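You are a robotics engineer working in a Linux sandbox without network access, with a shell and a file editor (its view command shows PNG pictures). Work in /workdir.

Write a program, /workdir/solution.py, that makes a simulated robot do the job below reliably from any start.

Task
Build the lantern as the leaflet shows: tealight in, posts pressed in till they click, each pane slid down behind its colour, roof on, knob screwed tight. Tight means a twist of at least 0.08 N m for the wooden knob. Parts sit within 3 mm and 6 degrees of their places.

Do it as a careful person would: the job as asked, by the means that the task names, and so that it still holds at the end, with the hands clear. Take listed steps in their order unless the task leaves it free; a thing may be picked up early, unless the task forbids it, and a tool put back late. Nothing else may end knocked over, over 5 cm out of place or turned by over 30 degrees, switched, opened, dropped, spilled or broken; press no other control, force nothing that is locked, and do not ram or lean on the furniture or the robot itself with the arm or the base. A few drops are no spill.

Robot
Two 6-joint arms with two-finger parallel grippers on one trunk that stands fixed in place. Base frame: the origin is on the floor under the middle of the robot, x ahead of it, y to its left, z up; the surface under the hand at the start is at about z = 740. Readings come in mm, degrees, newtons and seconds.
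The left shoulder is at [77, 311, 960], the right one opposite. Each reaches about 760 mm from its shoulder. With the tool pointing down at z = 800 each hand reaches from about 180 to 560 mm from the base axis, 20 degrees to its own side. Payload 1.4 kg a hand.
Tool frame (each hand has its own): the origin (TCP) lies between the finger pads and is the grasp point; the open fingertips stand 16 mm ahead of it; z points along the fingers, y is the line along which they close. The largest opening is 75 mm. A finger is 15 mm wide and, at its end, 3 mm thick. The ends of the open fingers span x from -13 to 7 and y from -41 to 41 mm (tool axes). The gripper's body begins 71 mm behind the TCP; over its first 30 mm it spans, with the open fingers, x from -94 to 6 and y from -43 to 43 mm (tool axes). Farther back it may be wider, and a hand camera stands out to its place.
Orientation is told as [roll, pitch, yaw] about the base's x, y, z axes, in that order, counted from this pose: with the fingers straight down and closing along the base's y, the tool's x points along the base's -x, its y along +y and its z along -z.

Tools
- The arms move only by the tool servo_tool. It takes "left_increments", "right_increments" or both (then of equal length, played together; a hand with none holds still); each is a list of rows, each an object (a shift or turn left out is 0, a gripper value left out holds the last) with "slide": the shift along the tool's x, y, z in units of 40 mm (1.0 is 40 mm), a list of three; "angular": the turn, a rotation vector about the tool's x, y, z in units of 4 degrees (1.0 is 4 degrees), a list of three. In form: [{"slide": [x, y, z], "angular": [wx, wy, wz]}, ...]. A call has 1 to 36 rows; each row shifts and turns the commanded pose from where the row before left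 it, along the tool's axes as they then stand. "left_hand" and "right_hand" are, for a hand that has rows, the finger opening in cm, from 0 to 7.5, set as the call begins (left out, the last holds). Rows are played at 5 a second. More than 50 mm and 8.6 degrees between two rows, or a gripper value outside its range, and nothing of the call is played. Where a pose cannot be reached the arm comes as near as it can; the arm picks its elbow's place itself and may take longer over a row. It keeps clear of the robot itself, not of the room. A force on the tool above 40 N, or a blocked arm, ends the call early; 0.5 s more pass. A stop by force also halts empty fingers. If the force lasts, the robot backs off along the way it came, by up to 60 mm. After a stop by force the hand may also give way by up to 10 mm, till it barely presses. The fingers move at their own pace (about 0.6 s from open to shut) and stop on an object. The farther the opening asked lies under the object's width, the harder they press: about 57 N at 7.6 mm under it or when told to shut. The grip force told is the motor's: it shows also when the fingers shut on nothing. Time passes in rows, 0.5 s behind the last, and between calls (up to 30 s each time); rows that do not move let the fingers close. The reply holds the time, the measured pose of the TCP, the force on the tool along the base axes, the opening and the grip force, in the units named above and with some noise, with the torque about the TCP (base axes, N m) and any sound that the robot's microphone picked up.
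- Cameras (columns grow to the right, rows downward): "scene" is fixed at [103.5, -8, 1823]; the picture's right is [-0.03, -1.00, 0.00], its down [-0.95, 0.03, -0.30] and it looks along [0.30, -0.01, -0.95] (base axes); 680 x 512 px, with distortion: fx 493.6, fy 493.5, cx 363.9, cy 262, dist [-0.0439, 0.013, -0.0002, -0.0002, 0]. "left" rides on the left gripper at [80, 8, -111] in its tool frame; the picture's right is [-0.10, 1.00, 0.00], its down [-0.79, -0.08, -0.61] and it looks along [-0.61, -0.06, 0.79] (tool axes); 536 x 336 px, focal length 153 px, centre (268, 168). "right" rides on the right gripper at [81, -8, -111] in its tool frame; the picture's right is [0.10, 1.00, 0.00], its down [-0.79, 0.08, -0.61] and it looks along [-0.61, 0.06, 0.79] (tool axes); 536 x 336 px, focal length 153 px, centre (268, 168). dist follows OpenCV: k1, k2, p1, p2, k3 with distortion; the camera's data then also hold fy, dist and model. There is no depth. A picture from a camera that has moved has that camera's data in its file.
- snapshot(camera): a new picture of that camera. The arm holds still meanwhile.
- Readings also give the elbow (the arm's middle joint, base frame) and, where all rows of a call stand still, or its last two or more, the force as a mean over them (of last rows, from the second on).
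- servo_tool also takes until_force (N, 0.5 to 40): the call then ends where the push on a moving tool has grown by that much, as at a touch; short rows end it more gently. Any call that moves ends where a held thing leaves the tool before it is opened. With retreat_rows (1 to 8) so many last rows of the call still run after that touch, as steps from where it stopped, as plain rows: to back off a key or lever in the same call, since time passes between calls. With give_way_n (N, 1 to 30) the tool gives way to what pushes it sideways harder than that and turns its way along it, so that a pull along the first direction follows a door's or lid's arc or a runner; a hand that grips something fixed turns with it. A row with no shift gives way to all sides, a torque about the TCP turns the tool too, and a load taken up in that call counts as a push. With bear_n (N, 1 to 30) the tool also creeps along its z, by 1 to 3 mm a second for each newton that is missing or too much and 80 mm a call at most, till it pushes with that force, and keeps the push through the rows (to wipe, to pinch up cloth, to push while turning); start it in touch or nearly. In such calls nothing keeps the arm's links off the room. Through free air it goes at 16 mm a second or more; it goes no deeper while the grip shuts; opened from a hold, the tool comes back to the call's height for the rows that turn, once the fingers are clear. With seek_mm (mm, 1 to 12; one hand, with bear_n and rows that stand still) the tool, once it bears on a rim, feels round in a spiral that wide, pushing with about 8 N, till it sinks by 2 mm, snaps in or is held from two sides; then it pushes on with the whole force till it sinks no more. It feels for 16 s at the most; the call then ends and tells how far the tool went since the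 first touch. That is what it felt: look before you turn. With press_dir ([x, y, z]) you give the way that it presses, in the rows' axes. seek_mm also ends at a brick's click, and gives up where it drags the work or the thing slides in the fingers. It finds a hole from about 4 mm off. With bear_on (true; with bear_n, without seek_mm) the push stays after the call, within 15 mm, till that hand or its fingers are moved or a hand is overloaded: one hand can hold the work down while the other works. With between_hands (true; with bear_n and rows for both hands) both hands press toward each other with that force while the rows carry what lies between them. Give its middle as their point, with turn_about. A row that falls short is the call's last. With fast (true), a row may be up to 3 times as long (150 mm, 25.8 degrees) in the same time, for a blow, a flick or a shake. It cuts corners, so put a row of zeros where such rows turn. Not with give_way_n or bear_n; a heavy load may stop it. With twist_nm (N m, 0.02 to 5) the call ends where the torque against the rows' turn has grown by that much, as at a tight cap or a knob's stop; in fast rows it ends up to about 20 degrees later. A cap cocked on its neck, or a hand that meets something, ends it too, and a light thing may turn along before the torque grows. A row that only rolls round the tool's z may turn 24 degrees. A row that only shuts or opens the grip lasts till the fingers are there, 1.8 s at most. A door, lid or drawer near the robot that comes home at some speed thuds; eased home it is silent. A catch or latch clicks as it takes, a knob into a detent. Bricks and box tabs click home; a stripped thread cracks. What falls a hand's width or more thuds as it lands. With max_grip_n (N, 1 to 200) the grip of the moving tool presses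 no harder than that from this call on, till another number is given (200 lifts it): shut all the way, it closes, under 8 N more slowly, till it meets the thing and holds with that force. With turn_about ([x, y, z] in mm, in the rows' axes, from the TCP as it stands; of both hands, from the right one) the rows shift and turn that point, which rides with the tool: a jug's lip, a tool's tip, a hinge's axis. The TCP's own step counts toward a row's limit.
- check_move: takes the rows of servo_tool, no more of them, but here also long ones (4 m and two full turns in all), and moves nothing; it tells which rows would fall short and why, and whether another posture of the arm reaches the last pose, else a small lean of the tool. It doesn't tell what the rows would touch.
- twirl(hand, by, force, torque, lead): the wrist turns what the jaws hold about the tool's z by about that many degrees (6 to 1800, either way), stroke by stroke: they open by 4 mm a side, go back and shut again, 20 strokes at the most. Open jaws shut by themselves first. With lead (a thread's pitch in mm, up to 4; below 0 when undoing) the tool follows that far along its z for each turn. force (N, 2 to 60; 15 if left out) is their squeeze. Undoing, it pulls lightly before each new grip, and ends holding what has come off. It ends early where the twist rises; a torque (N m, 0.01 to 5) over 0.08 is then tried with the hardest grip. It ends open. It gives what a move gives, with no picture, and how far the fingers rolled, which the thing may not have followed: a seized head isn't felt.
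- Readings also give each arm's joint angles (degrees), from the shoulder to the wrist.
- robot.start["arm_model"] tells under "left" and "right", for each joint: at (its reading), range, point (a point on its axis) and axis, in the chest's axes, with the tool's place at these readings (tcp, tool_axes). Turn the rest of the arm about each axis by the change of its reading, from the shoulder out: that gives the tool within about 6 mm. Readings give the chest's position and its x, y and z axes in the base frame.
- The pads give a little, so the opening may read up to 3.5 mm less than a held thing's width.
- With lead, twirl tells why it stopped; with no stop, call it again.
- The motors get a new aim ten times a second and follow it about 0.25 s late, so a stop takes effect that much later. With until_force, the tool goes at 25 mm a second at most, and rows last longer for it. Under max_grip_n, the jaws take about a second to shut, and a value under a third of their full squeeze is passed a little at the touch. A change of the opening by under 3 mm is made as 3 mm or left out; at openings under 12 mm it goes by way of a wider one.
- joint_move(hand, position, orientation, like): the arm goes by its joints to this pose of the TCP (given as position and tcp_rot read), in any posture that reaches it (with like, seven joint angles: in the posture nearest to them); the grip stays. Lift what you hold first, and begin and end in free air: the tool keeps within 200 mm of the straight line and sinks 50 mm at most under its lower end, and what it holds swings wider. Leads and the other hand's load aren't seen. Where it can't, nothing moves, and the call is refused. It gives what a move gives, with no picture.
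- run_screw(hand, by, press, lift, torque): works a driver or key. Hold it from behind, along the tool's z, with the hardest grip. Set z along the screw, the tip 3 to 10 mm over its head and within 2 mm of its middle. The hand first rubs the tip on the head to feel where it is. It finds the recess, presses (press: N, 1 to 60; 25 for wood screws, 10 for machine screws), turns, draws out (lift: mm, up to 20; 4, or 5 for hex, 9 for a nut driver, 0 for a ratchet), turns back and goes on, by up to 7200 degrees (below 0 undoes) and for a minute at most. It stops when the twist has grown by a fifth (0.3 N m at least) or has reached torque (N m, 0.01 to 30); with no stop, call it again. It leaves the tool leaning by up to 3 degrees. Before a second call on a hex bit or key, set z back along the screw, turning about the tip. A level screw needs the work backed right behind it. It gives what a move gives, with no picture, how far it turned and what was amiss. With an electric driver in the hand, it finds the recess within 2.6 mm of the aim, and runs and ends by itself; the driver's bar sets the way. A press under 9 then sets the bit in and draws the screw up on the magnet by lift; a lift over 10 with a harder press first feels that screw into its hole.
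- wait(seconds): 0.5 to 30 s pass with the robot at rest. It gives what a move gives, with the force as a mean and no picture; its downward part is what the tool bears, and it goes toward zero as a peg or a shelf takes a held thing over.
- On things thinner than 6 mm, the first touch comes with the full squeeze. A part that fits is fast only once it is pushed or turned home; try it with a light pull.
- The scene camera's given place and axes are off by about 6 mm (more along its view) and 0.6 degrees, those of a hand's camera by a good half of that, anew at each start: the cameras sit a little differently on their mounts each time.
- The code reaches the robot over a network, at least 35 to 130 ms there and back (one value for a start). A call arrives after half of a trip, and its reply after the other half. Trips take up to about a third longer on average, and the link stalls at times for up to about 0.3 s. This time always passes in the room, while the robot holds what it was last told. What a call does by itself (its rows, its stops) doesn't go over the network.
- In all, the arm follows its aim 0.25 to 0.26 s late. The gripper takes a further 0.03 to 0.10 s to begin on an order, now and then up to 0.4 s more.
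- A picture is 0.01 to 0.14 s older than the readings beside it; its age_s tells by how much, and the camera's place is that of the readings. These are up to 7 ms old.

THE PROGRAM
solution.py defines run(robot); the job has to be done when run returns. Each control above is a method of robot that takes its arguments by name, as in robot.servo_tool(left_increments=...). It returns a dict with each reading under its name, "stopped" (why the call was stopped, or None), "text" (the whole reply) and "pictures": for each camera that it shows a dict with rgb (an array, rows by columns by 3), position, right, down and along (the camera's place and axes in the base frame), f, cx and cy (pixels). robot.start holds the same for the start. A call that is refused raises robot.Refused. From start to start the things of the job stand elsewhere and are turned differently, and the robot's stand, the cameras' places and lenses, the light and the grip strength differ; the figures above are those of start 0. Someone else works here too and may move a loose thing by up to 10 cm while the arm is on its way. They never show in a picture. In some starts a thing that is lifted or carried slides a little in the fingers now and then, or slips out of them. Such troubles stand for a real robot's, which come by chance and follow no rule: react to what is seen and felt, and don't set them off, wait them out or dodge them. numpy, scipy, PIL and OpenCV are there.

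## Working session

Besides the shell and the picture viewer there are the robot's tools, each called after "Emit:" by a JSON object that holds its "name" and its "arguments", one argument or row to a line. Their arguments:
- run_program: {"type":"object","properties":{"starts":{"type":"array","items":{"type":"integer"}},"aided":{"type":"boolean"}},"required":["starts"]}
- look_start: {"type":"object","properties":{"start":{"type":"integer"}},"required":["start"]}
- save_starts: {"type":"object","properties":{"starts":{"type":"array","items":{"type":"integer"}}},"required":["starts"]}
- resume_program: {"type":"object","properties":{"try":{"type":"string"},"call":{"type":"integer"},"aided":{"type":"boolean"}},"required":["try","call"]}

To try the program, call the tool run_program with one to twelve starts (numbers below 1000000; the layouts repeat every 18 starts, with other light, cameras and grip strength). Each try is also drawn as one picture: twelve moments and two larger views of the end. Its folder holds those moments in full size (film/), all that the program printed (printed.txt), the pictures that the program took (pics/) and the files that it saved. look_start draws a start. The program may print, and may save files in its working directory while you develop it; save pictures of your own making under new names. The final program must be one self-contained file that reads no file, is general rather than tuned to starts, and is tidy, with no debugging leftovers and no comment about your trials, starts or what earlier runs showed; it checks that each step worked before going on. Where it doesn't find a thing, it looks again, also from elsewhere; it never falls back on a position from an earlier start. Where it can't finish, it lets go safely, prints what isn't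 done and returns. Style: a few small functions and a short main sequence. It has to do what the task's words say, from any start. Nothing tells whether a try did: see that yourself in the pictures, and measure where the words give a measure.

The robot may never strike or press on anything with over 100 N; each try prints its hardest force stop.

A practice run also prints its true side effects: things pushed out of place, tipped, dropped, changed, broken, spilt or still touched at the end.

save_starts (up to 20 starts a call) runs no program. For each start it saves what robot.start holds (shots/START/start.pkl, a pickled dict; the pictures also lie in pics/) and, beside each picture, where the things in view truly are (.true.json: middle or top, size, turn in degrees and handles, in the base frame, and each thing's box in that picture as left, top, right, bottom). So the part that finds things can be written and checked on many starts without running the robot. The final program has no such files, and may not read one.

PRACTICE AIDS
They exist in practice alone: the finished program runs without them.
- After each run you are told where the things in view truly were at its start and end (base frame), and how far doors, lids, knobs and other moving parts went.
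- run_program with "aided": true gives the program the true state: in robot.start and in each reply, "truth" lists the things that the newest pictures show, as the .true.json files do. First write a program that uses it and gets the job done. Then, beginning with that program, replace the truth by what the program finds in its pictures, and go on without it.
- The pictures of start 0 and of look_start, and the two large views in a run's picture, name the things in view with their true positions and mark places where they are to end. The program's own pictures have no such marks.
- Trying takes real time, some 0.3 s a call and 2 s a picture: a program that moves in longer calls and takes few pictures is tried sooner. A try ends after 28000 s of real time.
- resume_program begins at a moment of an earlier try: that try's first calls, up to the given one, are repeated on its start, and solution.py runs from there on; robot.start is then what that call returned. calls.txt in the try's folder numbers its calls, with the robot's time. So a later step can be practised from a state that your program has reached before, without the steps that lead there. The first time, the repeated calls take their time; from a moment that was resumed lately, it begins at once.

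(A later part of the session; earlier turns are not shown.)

```bash
cd /workdir/src; wc -l *.py mk.sh; cat mk.sh; cat a_geo.py b_vis.py c_kit.py
```

```text
  100 a_geo.py
  197 b_vis.py
  115 c_kit.py
  326 d_arm.py
  198 e_find.py
  364 f_job.py
   46 lv.py
   16 odd.py
   14 offline.py
   60 plantest.py
   27 replay.py
    2 sub.py
  124 z_dev.py
    6 mk.sh
 1595 total
#!/bin/bash
# mk.sh [checkpoint path] [experiment file] : development build;  mk.sh final : clean build
cd /workdir/src
if [ "$1" = final ]; then cat [a-g]_*.py > ../solution.py
else (cat [a-g]_*.py z_dev.py; echo "RESUME = '$1'"; [ -n "$2" ] && cat $2) > ../solution.py; fi
python -c "import ast;ast.parse(open('/workdir/solution.py').read())" && wc -l ../solution.py
"""Builds the lantern: tealight in, posts clicked home, panes behind their colours, roof on, knob screwed tight.

The hands' readings are off by millimetres and degrees, so every picture of a hand's camera is matched against a
model of the kit. That tells where the hand truly is, where the parts lie and how they sit in the fingers.
"""
from contextlib import suppress
from dataclasses import dataclass
from functools import lru_cache

import cv2
import numpy as np
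from scipy.linalg import block_diag
from scipy.optimize import linear_sum_assignment
from scipy.spatial import ConvexHull
from scipy.spatial.transform import Rotation


class Trouble(Exception):
    """A step did not work out."""


# ------------------------------------------------------------------ geometry (mm, degrees, 4 x 4 poses)

DOWN = np.diag([-1.0, 1.0, -1.0])


def rot(vector):
    return Rotation.from_rotvec(vector, degrees=True).as_matrix()


def pose(R=np.eye(3), p=(0, 0, 0)):
    T = np.eye(4)
    T[:3, :3], T[:3, 3] = R, p
    return T


def shift(x=0, y=0, z=0):
    return pose(p=(x, y, z))


def spin(degrees):
    return pose(rot([0, 0, degrees]))


def pitch(degrees):
    return pose(rot([0, degrees, 0]))


def nudge(x):
    """The pose for a shift and a rotation vector, or one pose for each row of them."""
    T = np.tile(np.eye(4), x.shape[:-1] + (1, 1))
    T[..., :3, :3], T[..., :3, 3] = rot(x[..., 3:]), x[..., :3]
    return T


def inv(T):
    return pose(T[:3, :3].T, -T[:3, :3].T @ T[:3, 3])


def gap(A, B):
    """Shift and turn from pose A to pose B, along A's axes."""
    D = inv(A) @ B
    return np.r_[D[:3, 3], Rotation.from_matrix(D[:3, :3]).as_rotvec(degrees=True)]


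def apply(T, points):
    return np.asarray(points, float) @ T[:3, :3].T + T[:3, 3]


def norm(v):
    return np.linalg.norm(v, axis=-1)


def unit(v):
    return v / (norm(v)[..., None] + 1e-9)


def grid(*axes):
    return np.stack(np.meshgrid(*axes, indexing="ij"), -1).reshape(-1, len(axes)).astype(float)


def variances(*deviations):
    return np.diag(np.square(deviations, dtype=float))


def tool(yaw, lean, p=(0, 0, 0)):
    """Fingers down, leaned forward about the closing line, then turned about the vertical."""
    return pose(rot([0, 0, yaw]) @ rot([0, -lean, 0]) @ DOWN, p)


def box(centre, size):
    return grid(*[(-.5, .5)] * 3) * size + centre


def lathe(*rings, n=24):
    """Points of a round body, given as (radius, height) pairs."""
    a = np.arange(n) * 2 * np.pi / n
    return np.vstack([np.c_[r * np.cos(a), r * np.sin(a), np.full(n, z)] for r, z in rings])


# ------------------------------------------------------------------ shapes and pictures

# Each material's red, green and blue, and how far its hue and its brightness may stray.
COLOURS = {name: np.array(values) for name, values in dict(
    red=(145, 35, 27, .15, .8), green=(43, 105, 52, .10, .8), blue=(38, 58, 125, .12, .8),
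    yellow=(175, 137, 20, .09, .7), slate=(92, 92, 90, .05, .7), inlay=(205, 165, 100, .05, .5),
    wood=(150, 116, 75, .05, .6), shaded_wood=(110, 85, 55, .06, 1.1), walnut=(48, 33, 22, .09, .75),
    brass=(120, 85, 26, .075, .9), copper=(125, 76, 27, .085, .9), wax=(185, 152, 58, .055, .8),
    finger=(38, 36, 33, .07, .75)).items()}


def edge_samples(hull, step):
    """Along a convex hull's edges: place, step to the next sample and the normals of the two faces."""
    for face, others in enumerate(hull.neighbors):
        for corner, other in enumerate(others):
            n1, n2 = hull.equations[[face, other], :3]
            if face < other and n1 @ n2 < 0.9999:
                a, b = hull.points[np.delete(hull.simplices[face], corner)]
                n = min(int(np.ceil(norm(b - a) / step - 0.07)), 50)
                yield from (np.concatenate([a + (b - a) * (k + .5) / n, (b - a) / n, n1, n2]) for k in range(n))


class Shape:
    """Convex pieces (points, colour, kind) with samples along their edges.

    A "body" shows its outline and hides what is behind it; a "patch" is flat paint,
    a "line" a thin painted line, and a "block" only hides and stands in the way.
    """

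    def __init__(self, *pieces, step=3.0, glare=0.0, plain=False, swell=0.3):
        self.solids, drawn, rim = [], [], []
        self.swell = swell      # by about this many pixels, blur and shine may set its outline off all round
        self.plain = plain      # all of one colour: no edge shows against the shape itself
        self.glare = glare      # a shiny face that is seen more flatly than this only mirrors the room
        for points, colour, kind in pieces:
            solid = kind in ("body", "block")
            hull = ConvexHull(points if solid else np.vstack([points, points + [0, 0, 0.01]]))
            samples = list(edge_samples(hull, step))
            if solid:
                self.solids.append(np.unique(hull.equations.round(4), axis=0))
                rim += [*points, *[s[:3] for s in samples[::2]]]
            if kind != "block":
                drawn += [np.r_[s, points.mean(0), COLOURS[colour], kind == "line"] for s in samples]
        drawn, self.rim = np.reshape(drawn, (-1, 21)), np.array(rim)
        self.point, self.along, self.n1, self.n2, self.inside = np.split(drawn[:, :15], 5, axis=1)
        self.colour, self.line = drawn[:, 15:20], drawn[:, 20] > 0
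        self.middle, self.size = (self.rim.max(0) + self.rim.min(0)) / 2, np.ptp(self.rim, axis=0)

    def hides(self, eye, points):
        """Which points lie behind this shape, seen from the eye (all in the shape's frame)."""
        hidden, end = np.zeros(len(points), bool), 1 - 3 / norm(points - eye)
        for planes in self.solids:
            rate = (points - eye) @ planes[:, :3].T + 1e-9
            t = -(planes[:, :3] @ eye + planes[:, 3] + 0.05) / rate
            hidden |= np.where(rate < 0, t, 0).max(1).clip(0) < np.minimum(np.where(rate > 0, t, 1).min(1), end)
        return hidden

    def distance(self, points, far=60.0):
        """About how near the nearest of the points comes; below 0 it is inside."""
        points = points[(np.abs(points - self.middle) < self.size / 2 + far).all(1)]
        if not len(points):
            return far
        return min((points @ planes[:, :3].T + planes[:, 3]).max(1).min() for planes in self.solids)


def clearance(a, A, b, B):
    """The gap between shape a at pose A and shape b at pose B."""
    return min(b.distance(apply(inv(B) @ A, a.rim)), a.distance(apply(inv(A) @ B, b.rim)))


def likeness(rgb, colour):
    """1 where a pixel has this material's hue, in light or shade; towards 0 elsewhere."""
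    total, wanted = rgb.sum(-1) + 15, colour[..., :3].sum(-1) + 15
    hue = norm((rgb + 5) / total[..., None] - (colour[..., :3] + 5) / wanted[..., None])
    return 1 / (1 + (hue / colour[..., 3]) ** 4 + (np.log(total / wanted) / colour[..., 4]) ** 4)


class View:
    """One picture of a hand's camera: "read" is the camera's pose as told, T its true pose in the kit's frame."""

    def __init__(self, picture, gain=1.0):
        self.rgb = (picture["rgb"] * gain).astype(np.float32)
        self.light = ((self.rgb / 255 + 0.055) / 1.055) ** 2.4
        self.f, self.centre = picture["f"], np.array([picture["cx"], picture["cy"]]) - 0.5
        axes = np.array([picture["right"], picture["down"], picture["along"]]).T
        self.read = pose(Rotation.from_matrix(axes).as_matrix(), picture["position"])
        self.T, self.blockers, self.maps = self.read, [], {}

    def pixels(self, points):
        return points[..., :2] / np.maximum(points[..., 2:], 1.0) * self.f + self.centre

    def sample(self, image, uv):
        flat = uv.reshape(-1, uv.shape[-2], 2).astype(np.float32)
        out = cv2.remap(image, flat[..., 0], flat[..., 1], cv2.INTER_LINEAR, borderMode=cv2.BORDER_REPLICATE)
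        return out.reshape(uv.shape[:-1] + image.shape[2:])

    def like(self, colour):
        """The picture's likeness to a material, a little blurred."""
        if tuple(colour) not in self.maps:
            self.maps[tuple(colour)] = cv2.GaussianBlur(likeness(self.rgb, colour).astype(np.float32), (0, 0), 1)
        return self.maps[tuple(colour)]

    def shows(self, points, but=None):
        """Which points (camera frame) are in the picture and not behind a known thing."""
        uv = self.pixels(points)
        seen = (points[:, 2] > 20) & (uv > 3).all(1) & (uv < np.array(self.rgb.shape[1::-1]) - 4).all(1)
        for owner, shape, T in self.blockers:
            if owner is not but and seen.any():
                back = inv(T)
                seen[seen] = ~shape.hides(back[:3, 3], apply(back, points[seen]))
        return seen

    def mask(self, points):
        """Look for no edges in front of these points (kit frame)."""
        points = apply(inv(self.T), points)
        self.blockers.append((self, Shape((np.vstack([0.2 * points, 0.3 * points]), None, "block")), np.eye(4)))

    def outline(self, shape, T, owner):
        """The shape's visible outline samples at pose T (camera frame): index, inward normal, weight."""
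        eye = inv(T)[:3, 3]
        ray = unit(shape.point - eye)
        index = np.flatnonzero(((ray * shape.n1).sum(1) + shape.glare) * ((ray * shape.n2).sum(1) + shape.glare) < 0)
        index = index[self.shows(apply(T, shape.point[index]), owner) & ~shape.hides(eye, shape.point[index])]
        if shape.plain:
            across = unit(np.cross(ray[index], shape.along[index]))
            across *= np.sign((across * (shape.point - shape.inside)[index]).sum(1))[:, None]
            index = index[~shape.hides(eye, eye + 3 * (shape.point[index] + across - eye))]
        point, along = apply(T, shape.point[index]), shape.along[index] @ T[:3, :3].T
        step = self.pixels(point + along / 2) - self.pixels(point - along / 2)
        normal = unit(step[:, ::-1] * [1, -1])
        inward = self.pixels(point + unit(apply(T, shape.inside[index]) - point)) - self.pixels(point)
        return index, normal * np.sign((normal * inward).sum(1))[:, None], np.minimum(norm(step) / 3, 1)

    def edges(self, uv, normal, colour, line, reach):
        """How far along each normal the piece's edge lies, and how clearly it shows (0 to 1)."""
        s = np.arange(-reach - 2.5, reach + 2.51, 0.5)
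        at = uv[:, None] + s[:, None] * normal[:, None]
        light, like = self.sample(self.light, at), likeness(self.sample(self.rgb, at), colour[:, None])
        level = light[:, 4:-4]
        step = norm(light[:, 6:-2] - light[:, 2:-6])
        ridge = (level - (light[:, 7:-1] + light[:, 1:-7]) / 2).sum(2)
        size = np.where(line[:, None], ridge, step)
        fits = np.where(line[:, None], 1, like[:, 8:] * (1 - 0.8 * like[:, :-8]))
        score = (fits * np.clip(size / (norm(level) + 0.01), 0, 0.5) * np.exp(-.5 * (s[4:-4] / reach) ** 2))[:, 1:-1]
        score *= (size[:, 1:-1] >= size[:, :-2]) & (size[:, 1:-1] >= size[:, 2:])
        k, i = score.argmax(1) + 1, np.arange(len(uv))
        a, b, c = size[i, k - 1], size[i, k], size[i, k + 1]
        offset = s[k + 4] + 0.25 * np.clip((a - c) / np.minimum(a - 2 * b + c, -1e-9), -1, 1)
        return offset, np.clip((score.max(1) - 0.03) / 0.15, 0, 1)


def fit(terms, prior, x, reaches=(4, 3, 2, 1.5, 1.5), doubt=0.0):
    """Move parameters x until the outlines lie on the pictures' edges.

    terms(x) lists (view, shape, pose in the camera, owner); prior is the covariance of x.
    One more parameter lets all outlines swell or shrink a little.
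    Returns x, its covariance and the share of the outline that was found, less a little for an unlikely x.
    """
    known, x = np.linalg.inv(block_diag(prior, terms(x)[0][1].swell ** 2)), np.r_[x, 0]
    for reach in reaches:
        moved = [terms(x[:-1] + 0.01 * e) for e in np.eye(len(prior))]
        rows = [np.zeros((0, len(x) + 3))]
        for n, (view, shape, T, owner) in enumerate(terms(x[:-1])):
            index, normal, weight = view.outline(shape, T, owner)
            if len(index):
                point = shape.point[index]
                uv = view.pixels(apply(T, point))
                offset, clear = view.edges(uv, normal, shape.colour[index], shape.line[index], reach)
                slope = [((view.pixels(apply(m[n][2], point)) - uv) * normal).sum(1) / 0.01 for m in moved]
                filled = ~shape.line[index]
                rows.append(np.c_[offset - x[-1] * filled, clear, weight, np.array(slope).T, filled])
        rows = np.vstack(rows)
        (offset, clear, weight), J, dx = rows[:, :3].T, rows[:, 3:], np.zeros(len(x))
        for scale in (2, 1.5, 1, 1, 1, 1):
            w = clear * weight / (1 + ((offset - J @ dx) / (scale * reach / 4.5)) ** 2) / 0.5 ** 2
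            information = J.T @ (J * w[:, None]) + known
            dx = np.linalg.solve(information, J.T @ (w * offset) - known @ x)
        x = x + dx
    found = weight * np.minimum(1.3 * clear, 1) * (np.abs(offset - J @ dx) < 0.8)
    return x[:-1], np.linalg.inv(information)[:-1, :-1], found.sum() / (weight.sum() + 3) - max(x @ known @ x - 6, 0) * doubt


def search(view, shape, T, candidates, owner):
    """How well each candidate pose (camera frame, turned much like T) has the shape's colours inside its outline."""
    index, normal, weight = view.outline(shape, T, owner)
    keep = np.flatnonzero(~shape.line[index])
    keep = keep[::1 + len(keep) // 150]
    index, normal, weight = index[keep], normal[keep], weight[keep]
    uv = view.pixels(shape.point[index] @ candidates[:, :3, :3].transpose(0, 2, 1) + candidates[:, None, :3, 3])
    score = np.zeros(len(candidates))
    for colour in np.unique(shape.colour[index], axis=0):
        own = (shape.colour[index] == colour).all(1)
        inside, outside = (view.sample(view.like(colour), uv[:, own] + side * normal[own]) for side in (2, -2))
        score += (inside - outside).clip(0) @ weight[own]
    return score / (weight.sum() + 3)


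# ------------------------------------------------------------------ the kit and the hand
# The kit's frame stays with the board. Its origin is the middle of the lantern base's top as first seen;
# z is up and x points away from the robot.

TABLE_HEIGHT = 740.0                # about, in the robot's frame
BOARD_TOP, TABLE_TOP = -20.0, -29.0
SOCKET = 44.15                      # the posts stand at +-SOCKET in x and y
BAR = 57.3                          # the middle of a colour bar
PANE_COLOURS = ("red", "green", "blue", "yellow")
POST_RACK = [(68.0, 135.0 + 60 * k) for k in range(4)]
PANE_RACK = [(55.2, -160.0), (55.2, -270.0), (-45.0, -165.0), (-45.0, -275.0)]

BOARD = Shape((box([0, 0.5, -24.5], [209.7, 800, 9]), "shaded_wood", "body"),
              (box([0, 0.5, BOARD_TOP], [209.7, 800, 0]), "wood", "patch"),
              (box([68.2, 226, -13.9], [35.7, 221, 12.2]), "walnut", "body"),
              *[(box([x, y, -12.2], [19.6, 79.5, 15.6]), "walnut", "body") for x, y in PANE_RACK])
# What the hands keep off: the table, the leaflet behind the board and the room beyond the board's left end.
SURROUNDINGS = Shape((box([0, 0, TABLE_TOP - 30], [1400, 1800, 60]), None, "block"),
                     (np.vstack([box([255, 40, TABLE_TOP], [250, 420, 0]), box([340, 40, 240], [80, 420, 0])]), None, "block"),
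                     (box([-50, 650, 0], [360, 290, 80]), None, "block"))
TRUNK = Shape((box([0, 0, 1000], [220, 800, 800]), None, "block"))     # in the robot's frame


def base_shape(sides):
    """The slate base; sides names its colour bars counter-clockwise from +x."""
    pieces = [(box([0, 0, -10], [136, 136, 20]), "slate", "body"), (lathe((22.8, 0.2), n=48), "inlay", "line")]
    for k, colour in enumerate(sides):
        pieces += [(apply(spin(90 * k), box([BAR, 0, 0.2], [16, 60, 0])), colour, "patch"),
                   (apply(spin(90 * k), box([SOCKET, SOCKET, 0.2], [14, 14, 0])), "inlay", "line")]
    return Shape(*pieces)


def ground(points):
    """The height of the base, the board or the table under these points."""
    off = np.abs(points[..., :2])
    return np.select([(off < 68).all(-1), (off < BOARD.size[:2] / 2).all(-1)], [0, BOARD_TOP], TABLE_TOP)


@dataclass
class Kind:
    """How one kind of part looks and is handled; poses are in the part's frame, with z along its axis."""
    shape: Shape
    colour: str
    symmetry: float     # it looks the same after this turn about its axis
    rests: list         # the attitudes in which it may be found
    grips: list         # the tool's poses for holding it, the better ones first
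    width: float        # the fingers' opening as they hold it
    opening: float      # and as they come and go
    squeeze: float      # N
    entry: float        # this high above its place it first meets it
    lift: float = 36.0  # the fingers come and go straight up, by this much
    tilt: float = 2.0   # how far it may lean at rest


def turned(step, end, attitude=np.eye(4)):
    return [spin(a) @ attitude for a in np.arange(0, end, step)]


TEALIGHT = Kind(
    Shape((lathe((19.5, 0), (19.5, 14.5)), "wax", "block"), (lathe((18.9, 14.6), n=32), "wax", "patch"), swell=1),
    "wax", 20, [np.eye(4)], [tool(0, 25, (-5, 0, 23)), tool(0, 12, (-2, 0, 23)), tool(0, 35, (-7, 0, 22.4))],
    width=38, opening=62, squeeze=15, entry=5, tilt=12)
POST = Kind(
    Shape((box([0, 0, 50], [16, 16, 100]), "brass", "body"), (box([0, 0, -4], [10, 10, 8]), "brass", "body"), plain=True),
    "brass", 90, turned(15, 360, pitch(90)),
    [tool(0, lean, (-2, 0, 68)) for lean in (50, 40, 60)] + [tool(0, lean, (-10, 0, z)) @ spin(roll) for roll in (0, 180)
                                                             for lean, z in ((65, 72), (78, 78), (90, 86))],
    width=15.3, opening=40, squeeze=200, entry=9, lift=56)
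PANES = {colour: Kind(
    Shape((box([0, 0, 49], [3, 78, 98]), colour, "body"), glare=0.12), colour, 180,
    turned(15, 360, pitch(90)),
    [tool(90, lean, (0, y, z))
     for lean, y, z in ((35, 0, 72), (43, 6, 72), (57, 15, 80), (27, -3, 72), (63, 15.5, 86), (18, -8, 72))],
    width=2.1, opening=30, squeeze=200, entry=100, lift=50) for colour in PANE_COLOURS}
ROOF = Kind(
    Shape((np.vstack([box([0, 0, 3.5], [114, 114, 7]), box([0, 0, 29], [34, 34, 0])]), "copper", "body"),
          (lathe((15, 29), (15, 47)), "copper", "body"), (lathe((2.5, 47), (2.5, 57), n=8), "copper", "block"), glare=0.28),
    "copper", 90,
    turned(10, 90), [spin(yaw) @ tool(0, 50, (-4, 0, 44)) for yaw in (0, 20, -20, 45)],
    width=28.6, opening=55, squeeze=200, entry=6)
KNOB = Kind(
    Shape((lathe((13, 0), (13, 14)), "walnut", "body"),
          (lathe(*[(13 * np.cos(a), 21 + 13 * np.sin(a)) for a in np.radians(np.arange(-30, 90, 15))]), "walnut", "body"),
          plain=True),
    "walnut", 15, [np.eye(4)] + turned(15, 360, pitch(90)),
    [tool(0, 40, (-3, 0, 19.5)), tool(0, 60, (-6, 0, 14)), tool(0, 75, (-6, 0, 12)), tool(0, 88, (-6, 0, 11)),
     tool(0, 90, (-6, 0, 19)) @ spin(180), tool(0, 88, (-12, 0, 13)), tool(0, 90, (-12, 0, 17)) @ spin(180)],
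    width=25, opening=39, squeeze=30, entry=3)

# A finger's cross-sections: z, front x, back x, inner y and outer y (beyond half the opening).
FINGER = np.array([[15.5, 5.1, -5.3, 0.1, 3.1], [5, 5.5, -14.8, 0.1, 4.4], [-6, 5.9, -23.7, 0.3, 5.7],
                   [-23, 7.1, -38.1, 1.2, 10.2], [-40, 7, -52.1, 2, 17.9], [-60, 8, -72, 2.5, 24.5],
                   [-71, 8, -92, 2.5, 25]])


def finger_pieces(opening, kind, grow=0.0, sections=FINGER):
    pieces = []
    for side in (1, -1):
        cuts = [[[x + dx, side * (opening / 2 + y + dy), z + grow] for x, dx, y, dy in (
            (front, grow, inner, -grow), (front, grow, outer, grow), (back, -grow, inner, -grow), (back, -grow, inner, grow + .5))]
            for z, front, back, inner, outer in sections]
        pieces += [(np.array(a + b), "finger", kind) for a, b in zip(cuts, cuts[1:])]
    return pieces


@lru_cache(None)
def hand_shape(opening, camera_side=0):
    """The hand as it hides things from its own camera or, with that camera and its stalk, as it takes up room."""
    body = [box([-44, 0, -86], [104, 100, 42]), box([-45, 0, -180], [76, 76, 160])]
    if camera_side:
        camera = np.array([86.7, 8.7 * camera_side, -119.7])
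        body += [apply(pitch(-37.7), box(0, 28)) + camera, np.vstack([box(camera, 14), box([-20, 0, -130], 14)])]
    return Shape(*finger_pieces(opening, "block", 0 if camera_side else 1.5), *[(b, None, "block") for b in body], step=5)
```

```bash
cd /workdir/src; cat d_arm.py e_find.py
```

```text
# ------------------------------------------------------------------ the arms

DETOURS = [(0, 0, 40), (0, 0, 80), (-50, 0, 40), (-50, 0, 100), (0, 50, 50), (-110, 0, 50), (-40, -50, 50), (0, 0, 140)]
STIFFNESS = np.array([4.5, 4.5, 10, 0.23, 0.21, 0.18])      # of the joints, in N m a degree


class Kinematics:
    JOINTS = [0, 1, 3, 4, 5, 6]

    def __init__(self, start, side):
        model, chest = start["arm_model"][side], np.array(start["chest position"])
        self.at, self.range, self.point, self.axis = (np.array(model[k], float)[self.JOINTS]
                                                      for k in ("at", "range", "point", "axis"))
        self.point, self.axis = self.point + chest, unit(self.axis)
        self.range[2, 0] = 20       # the arm never straightens its elbow more than this
        self.easy = self.range + [12, -12]
        self.home = pose(Rotation.from_matrix(np.array(model["tool_axes"]).T).as_matrix(), chest + model["tcp"])

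    def forward(self, q):
        """The tool's pose, and how it shifts and turns along its own axes for a degree of each joint."""
        T, points, axes = np.eye(4), [], []
        for point, axis, R in zip(self.point, self.axis, rot(self.axis * (q - self.at)[:, None])):
            points.append(apply(T, point))
            axes.append(T[:3, :3] @ axis)
            T = T @ pose(R, point - R @ point)
        T = T @ self.home
        shifts = np.radians(np.cross(axes, T[:3, 3] - np.array(points)))
        return T, np.hstack([shifts @ T[:3, :3], np.array(axes) @ T[:3, :3]]).T

    def solve(self, goal, q):
        """Joint angles for a pose and the degrees left to the nearest limit (below 0: out of reach)."""
        scale = np.array([1, 1, 1, 4, 4, 4.0])
        for _ in range(20):
            T, J = self.forward(q)
            error, J = gap(T, goal) * scale, J * scale[:, None]
            if norm(error) < 0.1:
                return q, min((q - self.range[:, 0]).min(), (self.range[:, 1] - q).min())
            for _ in range(2):      # the second time without the joints that stand at their limits
                step = np.linalg.solve(J.T @ J + 0.05 * np.eye(6), J.T @ error)
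                J = J * (np.clip(q + step, *self.range.T) != q)
            q = np.clip(q + step * 30 / max(30, np.abs(step).max()), *self.range.T)
        return q, -norm(error)


class Drift:
    """Learns how the true tool pose differs from its reading: joint offsets, a misplaced kit and a smooth rest."""

    def __init__(self):
        self.seen = []

    @staticmethod
    def causes(T, J):
        R, kit = T[:3, :3], np.zeros((6, 6))
        kit[:3, :3], kit[3:, 3:] = R.T, R.T
        kit[:3, 3:] = R.T @ np.radians(np.cross(np.eye(3), T[:3, 3])).T
        return np.hstack([J * [1, 1, 1.2, 2, 2, 3], kit * [12, 12, 5, .3, .3, 3], np.diag([1.5, 1.5, 1.5, .5, .5, .5])])

    @staticmethod
    def covariance(q1, causes1, q2, causes2):
        near = np.exp(-.5 * (norm(q1[:, None] - q2) / 30) ** 2)
        return causes1 @ causes2.T + np.kron(near, variances(1, 1, 1, .2, .2, .2))

    def add(self, q, causes, error, spread):
        self.seen = self.seen[:4] + self.seen[4:][-45:] + [(q, causes, error, spread)]
        q, causes, error, spread = zip(*self.seen)
        self.q, self.all_causes = np.array(q), np.vstack(causes)
        play = np.r_[np.full(len(q) - 1, 0.4), 0.15] ** 2
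        noise = block_diag(*spread) + np.kron(np.diag(play), variances(1, 1, 1, .25, .25, .25))
        self.inverse = np.linalg.inv(self.covariance(self.q, self.all_causes, self.q, self.all_causes) + noise)
        self.weights = self.inverse @ np.concatenate(error)

    def predict(self, q, causes):
        own = self.covariance(q[None], causes, q[None], causes)
        if not self.seen:
            return np.zeros(6), own
        cross = self.covariance(q[None], causes, self.q, self.all_causes)
        return cross @ self.weights, own - cross @ self.inverse @ cross.T


class Arm:
    """One arm and its camera. Poses given to it are true poses in the kit's frame."""

    def __init__(self, robot, side, bench):
        self.robot, self.side, self.bench = robot, side, bench
        self.sign = 1 if side == "left" else -1
        self.kin, self.drift = Kinematics(robot.start, side), Drift()
        self.clicked = False
        self.note(robot.start)
        self.command, self.opening, self.gains = self.reading, 75, []
        self.mount = self.given_mount = inv(self.reading) @ View(robot.start["pictures"][side]).read

    def note(self, reply):
        turn = Rotation.from_euler("xyz", reply[self.side + "_tcp_rot"], degrees=True).as_matrix()
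        self.reading = pose(turn @ DOWN, reply[self.side + "_position"])
        self.q = np.array(reply[self.side + "_joint angles"])[Kinematics.JOINTS]
        self.width, self.reply = reply[self.side + "_grip_width"], reply
        self.clicked |= "snap" in reply.get("text", "")

    def estimate(self, reading, q):
        """The reading in the kit's frame, what may set the tool off it, and by how much (mean and covariance)."""
        T = inv(self.bench.frame) @ reading
        causes = Drift.causes(T, self.kin.forward(q)[1])
        return (T, causes) + self.drift.predict(q, causes)

    def truly(self, reading, q):
        T, _, error, _ = self.estimate(reading, q)
        return T @ nudge(error)

    @property
    def T(self):
        return self.truly(self.reading, self.q)

    @property
    def lag(self):
        """How far the tool stays above its aim: friction, and whatever it bears on."""
        return self.reading[2, 3] - self.command[2, 3]

    @property
    def other(self):
        return self.bench.right if self is self.bench.left else self.bench.left

    @property
    def load(self):
        return next((part for part in self.bench.parts if part.carrier is self), None)

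    def aim(self, goal):
        """The reading at which the tool truly is at the goal, its joint angles and their margin."""
        reading, q = self.bench.frame @ goal, self.kin.at
        for _ in range(3):
            q, margin = self.kin.solve(reading, q)
            if margin < -60:
                break
            reading = self.bench.frame @ goal @ inv(nudge(self.estimate(reading, q)[2]))
        return reading, q, margin

    def room(self, T, opening, but=None, load=None):
        """How far the hand at pose T, and its load, stay from everything else."""
        own = [(hand_shape(round(opening), self.sign), T)] + ([(load.shape, T @ load.local)] if load else [])
        things = [(SURROUNDINGS, np.eye(4)), (TRUNK, inv(self.bench.frame))]
        things += [(p.shape, p.T) for p in self.bench.known() if p not in (but, load)]
        other = hand_shape(round(self.other.width), -self.sign), self.other.T
        return min(min(clearance(*mine, *other) - 25, *[clearance(*mine, *thing) for thing in things]) for mine in own)

    def effort(self, goals, opening, but=None, slack=0):
        """How awkward these poses are, from want of room or of reach; infinite where they cannot be had."""
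        room = margin = 30
        for goal in goals:
            room = min(room, self.room(goal, opening, but) + slack)
            margin = min(margin, self.aim(goal)[2] + slack) if room > -1 else 0
            if margin < 2:
                return np.inf
        return 6 * np.exp(-room / 2.5) + 15 / margin

    def play(self, waypoints, step=30.0, turn=7.0, rest=0, **options):
        """Run the commanded pose through the waypoints (readings) in straight pieces."""
        path = [self.command]
        for goal in waypoints:
            start, d = path[-1], gap(path[-1], goal)
            n = int(np.ceil(max(norm(d[:3]) / step, norm(d[3:]) / turn, 1e-3)))
            path += [start @ nudge(d * (k + 1) / n) for k in range(n)]
        path += [path[-1]] * rest
        options[self.side + "_hand"] = self.opening / 10
        for k in range(0, len(path) - 1, 36):
            part = path[k:k + 37]
            rows = [{"slide": (d[:3] / 40).tolist(), "angular": (d[3:] / 4).tolist()} for d in map(gap, part, part[1:])]
            try:
                reply = self.robot.servo_tool(**{self.side + "_increments": rows}, **options)
            except self.robot.Refused as refusal:
                raise Trouble(f"a move of the {self.side} arm was refused ({refusal})") from None
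            self.note(reply)
            self.other.note(reply)
            short = "out of reach" in reply["text"]
            self.command = self.reading if short or reply["stopped"] else part[-1]
            if short or reply["stopped"] and "twist_nm" not in options:
                raise Trouble(f"the {self.side} arm " + ("cannot reach its aim" if short else "met something"))

    def line(self, *goals, **options):
        self.play([self.aim(goal)[0] for goal in goals], **options)

    def swing(self, q):
        """Go by the joints, so that every pose on the way is within reach."""
        steps = np.linspace(self.q, q, int(np.abs(q - self.q).max() / 6) + 2)[1:]
        self.play([self.kin.forward(s)[0] for s in steps], step=45, turn=8.4)

    def scout(self, stops):
        """Along a way through these joint angles: the stretch, the pose and the share of the wanted room that it lacks."""
        stretch, steps = zip(*[(k + 1, q) for k, (a, b) in enumerate(zip(stops, stops[1:]))
                               for q in np.linspace(a, b, int(np.abs(b - a).max() / 3) + 2)])
        path = np.array([self.truly(self.kin.forward(q)[0], q) for q in steps])
        room = np.array([self.room(T, max(self.opening, self.width), load=self.load) for T in path])
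        wanted = np.minimum(*[room[k] - 2 + 0.2 * norm(path[:, :3, 3] - path[k, :3, 3]) for k in (0, -1)]).clip(max=20)
        return stops, stretch, path, ((wanted - room) / wanted.clip(5)).clip(0)

    def travel(self, goal):
        """Go to the goal directly or, where things stand in the way, over and round them."""
        _, end, margin = self.aim(goal)
        stops, stretch, path, lack = self.scout([self.q, end])
        for _ in range(3):
            ways, k = [(stops, stretch, path, lack)], lack.argmax()
            for x, y, z in DETOURS:
                if ways[-1][-1].max() > 0.1:
                    via = np.clip(self.aim(shift(x, y * self.sign, z) @ path[k])[1], *self.kin.easy.T)
                    ways.append(self.scout(stops[:stretch[k]] + [via] + stops[stretch[k]:]))
            stops, stretch, path, lack = min(ways, key=lambda way: norm(way[-1].clip(0.1) - 0.1))
        if margin < 0 or lack.max() > 0.6:
            raise Trouble(f"the {self.side} arm finds no free way")
        for q in stops[1:]:
            self.swing(q)

    def settle(self, goal, within=0.7):
        """Trim the command until friction no longer keeps the tool off the goal."""
        for _ in range(3):
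            error = gap(self.T, goal)
            if norm(error[:3]) > within or norm(error[3:]) > within:
                self.play([self.command @ nudge(0.7 * error)])

    def lead(self, force):
        """By how much the command must lead, along the tool's axes, for the soft joints to push with this force."""
        J = self.kin.forward(self.q)[1]
        return J @ (np.degrees(J[:3].T @ self.T[:3, :3].T @ force) / 1000 / STIFFNESS)

    def ease(self):
        """Stop pushing."""
        if norm(gap(self.command, self.reading)) > 0.1:
            self.play([self.reading], step=5)

    def fingers(self, opening, **options):
        self.opening = opening
        self.play([], rest=5, **options)

    def snapshot(self):
        view = View(self.robot.snapshot(camera=self.side)["pictures"][self.side], np.median(self.gains or [1], axis=0))
        self.reading = view.read @ inv(self.given_mount)
        return view

    def find_fingers(self, views):
        """The camera sits a little off its given place: measure by how much from the fingers' outline."""
        fingers, given = Shape(*finger_pieces(self.width, "body", sections=FINGER[:5]), step=2), inv(self.given_mount)
        tries = grid(*[np.arange(-8, 8.1, 1.6)] * 2, np.arange(-18, 18.1, 3), [0], [0], [0])
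        x = tries[sum(search(view, fingers, given, nudge(tries) @ given, self) for view in views).argmax(), :3]
        x, _, found = fit(lambda x: [(view, fingers, shift(*x) @ given, self) for view in views], variances(3, 3, 6), x)
        self.mount = self.given_mount @ shift(*-x)
        return found > 0.25

    def furnish(self, view, camera):
        """Give a picture its camera's pose, and tell it what may hide things in it."""
        view.T, hands = camera, {self: inv(self.mount), self.other: inv(camera) @ self.other.T}
        view.blockers = [(arm, hand_shape(round(arm.width)), T) for arm, T in hands.items()]
        view.blockers += [(p, p.shape, hands[p.carrier] @ p.local if p.carrier in hands else inv(camera) @ p.T)
                          for p in self.bench.known()]

    def locate(self, view):
        """Find where the camera and the lantern's base stand from the kit's edges, and learn from it."""
        T, causes, error, spread = self.estimate(self.reading, self.q)
        board, base, x = self.bench.board, self.bench.base, np.zeros(9)
        prior = block_diag(4 * spread + variances(1, 1, 1, .3, .3, .3), base.spread)

        def camera(x):
            return T @ nudge(error + x[:6]) @ self.mount

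        def base_pose(x):
            return base.T @ shift(x[6], x[7]) @ spin(x[8])

        def terms(x):
            return [(view, BOARD, inv(camera(x)), board), (view, base.shape, inv(camera(x)) @ base_pose(x), base)]

        self.furnish(view, camera(x))
        if np.trace(spread[3:, 3:]) > 1:
            turns = nudge(grid([0], [0], [0], *[np.arange(-7, 7.1)] * 2, np.arange(-6, 6.1, 2)))
            best = turns[sum(search(view, shape, P, turns @ P, owner) for _, shape, P, owner in terms(x)).argmax()]
            x[:6] = gap(T, camera(x) @ inv(best) @ inv(self.mount)) - error
            x = fit(terms, prior, x, (7, 6, 5, 4))[0]
            self.furnish(view, camera(x))
        x, spread, view.found = fit(terms, prior, x)
        if view.found > 0.35:
            self.drift.add(self.q, causes, error + x[:6], spread[:6, :6])
            base.local, base.spread = base_pose(x), spread[6:, 6:] + variances(.3, .3, .2)
        self.furnish(view, self.T @ self.mount)
        return view

    def balance(self, view):
        """The board's wood tells this camera's colour cast and brightness."""
        wood = apply(inv(view.T), grid(np.arange(-90, 91, 15), np.arange(-390, 391, 15), [BOARD_TOP]))
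        wood = view.pixels(wood[view.shows(wood)])
        if len(wood) > 60 and view.found > 0.35:
            gain = COLOURS["wood"][:3] / np.median(view.sample(view.rgb, wood), 0)
            self.gains.append(gain * np.median(self.gains or [1], axis=0))

    def look(self):
        view = self.locate(self.snapshot())
        self.balance(view)
        return view


class Part:
    """A thing that rides with its carrier (the base or a hand) or stands by itself; its pose is None till it is found."""

    def __init__(self, name, shape, T=None, kind=None, home=None):
        self.name, self.shape, self.kind, self.home = name, shape, kind, home
        self.carrier, self.local, self.spread = None, T, variances(1, 1, 1, 1, 1, 1)
        self.source = self.grip = None      # where and how it was last taken

    @property
    def T(self):
        return self.carrier.T @ self.local if self.carrier else self.local

    @property
    def is_pane(self):
        return self.kind.colour in PANE_COLOURS

    def put(self, T, carrier=None):
        self.carrier, self.local = carrier, inv(carrier.T) @ T if carrier else T


class Bench:
    """The two arms and what is known of the kit."""

    def __init__(self, robot):
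        self.frame, self.parts = np.eye(4), []
        self.board, self.base = Part("board", BOARD, np.eye(4)), None
        self.left, self.right = Arm(robot, "left", self), Arm(robot, "right", self)

    def known(self):
        return [part for part in [self.board, self.base] + self.parts if part.local is not None]


# ------------------------------------------------------------------ finding things

SURE = 0.4      # a thing is there when this share of its outline shows
DRAWS = np.random.default_rng(0).normal(size=(2000, 6)) * np.linspace(0, 2, 2000)[:, None]


def base_in(view, height):
    """The base's frame and its bar colours, from four patches at this height round a square of the right size."""
    spots = []
    for colour in PANE_COLOURS:
        _, _, stats, middles = cv2.connectedComponentsWithStats((view.like(COLOURS[colour]) > 0.3).astype(np.uint8))
        middles = middles[1:][stats[1:, cv2.CC_STAT_AREA] >= 8][:20]
        rays = np.c_[(middles - view.centre) / view.f, np.ones(len(middles))] @ view.T[:3, :3].T
        spots.append(view.T[:3, 3] + rays * (height - view.T[2, 3]) / np.minimum(rays[:, 2:], -1e-3))
    if min(map(len, spots)) == 0:
        return None
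    picks = grid(*[range(len(s)) for s in spots]).astype(int)
    points = np.stack([s[picks[:, k]] for k, s in enumerate(spots)], 1)
    spokes = (points - points.mean(1, keepdims=True)) @ [1, 1j, 0]
    yaw = np.angle((spokes ** 4).sum(1)) / 4
    side = np.round((np.angle(spokes) - yaw[:, None]) / (np.pi / 2)).astype(int) % 4
    error = np.abs(spokes - BAR * np.exp(1j * (yaw[:, None] + side * np.pi / 2))).max(1)
    error[(np.sort(side) != np.arange(4)).any(1)] = np.inf
    k = error.argmin()
    if error[k] > 14:
        return None
    return shift(*points[k].mean(0)) @ spin(np.degrees(yaw[k])), [PANE_COLOURS[i] for i in np.argsort(side[k])]


def match(views, part, T, spread, frame=None):
    """The pose near T in which the part fits the pictures best: (share of its outline found, pose, covariance).

    Shifts and turns count along the axes of the frame, by default level ones through the part's middle.
    """
    frame = shift(*apply(T, part.shape.middle)) if frame is None else frame
    tries = DRAWS @ np.linalg.cholesky(spread).T

    def moved(x):
        return frame @ nudge(x) @ inv(frame) @ T

    def terms(x):
        return [(view, part.shape, inv(view.T) @ moved(x), part) for view in views]

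    score = sum(search(view, part.shape, P, inv(view.T) @ moved(tries), part) for view, _, P, _ in terms(tries[0]))
    near, best = (fit(terms, spread, tries[k], doubt=0.012) for k in (0, score.argmax()))
    x, spread, found = best if best[2] > near[2] + 0.05 else near
    return found, moved(x), spread


def recheck(views, part, T, narrow, wide, frame=None):
    """Like match, but stay close to T unless the pictures clearly show the part elsewhere."""
    kept, moved = (match(views, part, T, spread, frame) for spread in (narrow, wide))
    return moved if moved[0] > kept[0] + 0.1 else kept


def follow_base(view, base):
    """The base is loose as well: go by its bars where they show it clearly better than its last place does."""
    seen = base_in(view, 0)
    if seen and 6 < norm(gap(base.T, seen[0])) < 130:
        old, new = (match([view], base, T, variances(3, 3, .1, .1, .1, 3)) for T in (base.T, seen[0]))
        if new[0] > max(old[0] + 0.2, SURE):
            base.local, base.spread = new[1], variances(2, 2, 2)


def resting(part, attitude, place):
    """The part's pose when it lies in this attitude with its middle over the place."""
    x, y, _ = place - apply(attitude, part.shape.middle)
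    return shift(x, y, ground(place) - apply(attitude, part.shape.rim)[:, 2].min()) @ attitude


def guess(view, part):
    """Poses on the ground that suit a whole picture, best first: patches of the part's colour, tried in every attitude."""
    xs, ys, size = np.arange(-220, 141, 5), np.arange(-600, 601, 5), np.median(part.shape.size)
    places = grid(xs, ys, [0])
    places[:, 2] = ground(places) + 12
    points = apply(inv(view.T), places)
    beyond = points * (1 + 10 / (view.T[2, 3] - places[:, 2:]))     # where the same rays all but meet the ground
    like = view.sample(view.like(COLOURS[part.kind.colour]), view.pixels(points))
    like *= view.shows(beyond, part) & (norm(points) < 400)
    narrow, wide = (cv2.GaussianBlur(like.reshape(len(xs), -1), (0, 0), size / k).ravel() for k in (20, 6))
    patches, guesses = narrow - wide, []
    offsets = nudge(grid(*[np.linspace(-1, 1, 13) * (10 + size / 6)] * 2, *[[0]] * 4))
    for _ in range(5):
        place = places[patches.argmax()]
        patches[norm(places - place) < size] = -1
        for attitude in part.kind.rests:
            tries = offsets @ resting(part, attitude, place)
            score = search(view, part.shape, inv(view.T) @ tries[len(tries) // 2], inv(view.T) @ tries, part)
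            guesses.append((score.max(), tries[score.argmax()]))
    return [T for _, T in sorted(guesses, key=lambda pair: -pair[0])]


def spot(view, part, likely, least):
    """Search a picture for a loose part. Once it has been handled, it may also have come to lie on top of something."""
    others = [(shape, view.T @ P) for owner, shape, P in view.blockers if owner is not part]
    spread, handled = variances(4, 4, 2, part.kind.tilt, part.kind.tilt, 6), part.source is not None
    starts = [(T, spread) for T in likely]
    for T in guess(view, part):
        ray = view.T[:3, 3] - apply(T, part.shape.middle)
        ray /= ray[2]
        for P in [shift(*ray * z) @ T for z in ((0, 8, 16) if handled else (0,))]:
            if len(starts) < len(likely) + 6 and all(clearance(part.shape, shift(z=9) @ P, *other) > -2 for other in others):
                starts.append((P, spread + handled * block_diag(np.outer(6 * ray, 6 * ray), variances(7, 7, 0))))
                break
    found, T, spread = max((match([view], part, *start) for start in starts), key=lambda m: m[0], default=(0, None, None))
    if found > least:
        part.put(T)
        part.spread = spread
    return found > least


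def edge_on(camera, part):
    """A pane that is seen from its edge tells next to nothing of where it is."""
    return part.is_pane and abs(unit(apply(inv(part.T), camera[:3, 3]) - part.shape.middle)[0]) < 0.24


def confirm(view, part):
    """May a part still be about where it was? If so, take over what the picture adds."""
    if edge_on(view.T, part):
        return True
    spread = part.spread + variances(1, 1, .7, .5, .5, .5)
    found, T, spread = recheck([view], part, part.T, spread, spread + variances(4, 4, .7, 2, 2, 3))
    if found > SURE:
        part.put(T, part.carrier)
        part.spread = spread
    return found > SURE


def look_at(arm, part, point, distance, yaw):
    """Take a picture that shows the point clear of the fingers, from about this distance and direction."""
    choices = []
    for turn, lean in grid(np.arange(-90, 91, 30), (10, 25, 40, 55)):
        camera = tool(turn, lean) @ arm.mount
        goal = tool(turn, lean, point - apply(camera, unit(np.array([0, -0.3, 1])) * distance))
        flat = part.local is not None and edge_on(goal @ arm.mount, part)
        choices.append((arm.effort([goal], arm.width) + abs(turn - yaw) / 60 + lean / 30 + 9 * flat, goal))
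    effort, goal = min(choices, key=lambda choice: choice[0])
    if effort == np.inf:
        raise Trouble(f"the {arm.side} camera cannot get there")
    arm.travel(goal)
    return arm.look()


def find(arm, part):
    """Look for a part from one place after another, and then once more from close by."""
    likely = [T for T in (part.T, part.source) if T is not None]
    places = [apply(T, part.shape.middle) for T in likely]
    places += [np.array([x, y * arm.sign, BOARD_TOP]) for x, y in ((10, 340), (0, 440), (-20, 220), (-100, 330), (0, 40))]
    for k, place in enumerate(places * 2):
        part.put(None)
        yaw, least = (0, SURE + 0.1) if k < len(places) else (-45 * arm.sign, SURE)
        with suppress(Trouble):
            if spot(look_at(arm, part, place, 270, yaw), part, likely, SURE):
                close = look_at(arm, part, apply(part.T, part.shape.middle), 140 + part.shape.size.max() / 2, yaw)
                if spot(close, part, [part.T], least):
                    return
    part.put(None)
    raise Trouble(f"the {part.name} is nowhere to be seen")


def survey(bench):
    """Find the base, get to know the hands' cameras and see which pane stands in which rack."""
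    arms, views = (bench.right, bench.left), {}
    for k, (yaw, x, y) in enumerate(((-30, 380, 220), (-10, 400, 130), (-40, 340, 150), (0, 330, 200), (-20, 430, 170))):
        for arm in arms:
            arm.swing(arm.aim(tool(yaw * arm.sign, 25, (x, y * arm.sign, 950)))[1])
            views.setdefault(arm, [View(arm.robot.start["pictures"][arm.side])]).append(arm.snapshot())
        seen = [base for arm in arms for view in views[arm][1:] if (base := base_in(view, TABLE_HEIGHT - TABLE_TOP))]
        if k > 0 and seen and all([arm.find_fingers(views[arm]) for arm in arms]):
            break
    if not seen:
        raise Trouble("the lantern's base is nowhere to be seen")
    bench.frame, sides = seen[-1]
    bench.base = Part("base", base_shape(sides), np.eye(4))
    bench.base.spread = variances(1, 1, 1)

    corners = [(1, -1), (1, 1), (-1, -1), (-1, 1)]
    posts = [Part("post", POST.shape, shift(x, y, -8), POST, shift(i * SOCKET, j * SOCKET, -1))
             for (x, y), (i, j) in zip(POST_RACK, corners)]
    slots = [shift(x, y, BOARD_TOP) @ pitch(2.7) for x, y in PANE_RACK]
    panes = [Part(colour + " pane", PANES[colour].shape, slot, PANES[colour], spin(90 * k) @ shift(SOCKET))
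             for k, (colour, slot) in enumerate(zip(sides, slots))]
    bench.parts = [Part("tealight", TEALIGHT.shape, None, TEALIGHT, shift(z=-5)), *posts, *panes,
                   Part("roof", ROOF.shape, None, ROOF, shift(z=94)), Part("knob", KNOB.shape, None, KNOB, shift(z=141))]

    for arm in arms[::-1]:
        views = []
        for yaw, lean, x, y, z in ((-25, 10, -100, 150, 220), (-50, 35, -40, 140, 170), (10, 30, -70, 200, 190)):
            arm.swing(arm.aim(tool(yaw * arm.sign, lean, (x, y * arm.sign, z)))[1])
            views.append(arm.look())
        if not arm.drift.seen:
            raise Trouble("the board cannot be made out")
    scores = [[sum(search(view, pane.shape, inv(view.T) @ owner.T, inv(view.T) @ owner.T[None], owner)[0] for view in views)
               for owner in panes] for pane in panes]
    for pane, k in zip(panes, linear_sum_assignment(scores, maximize=True)[1]):
        pane.put(slots[k])
```

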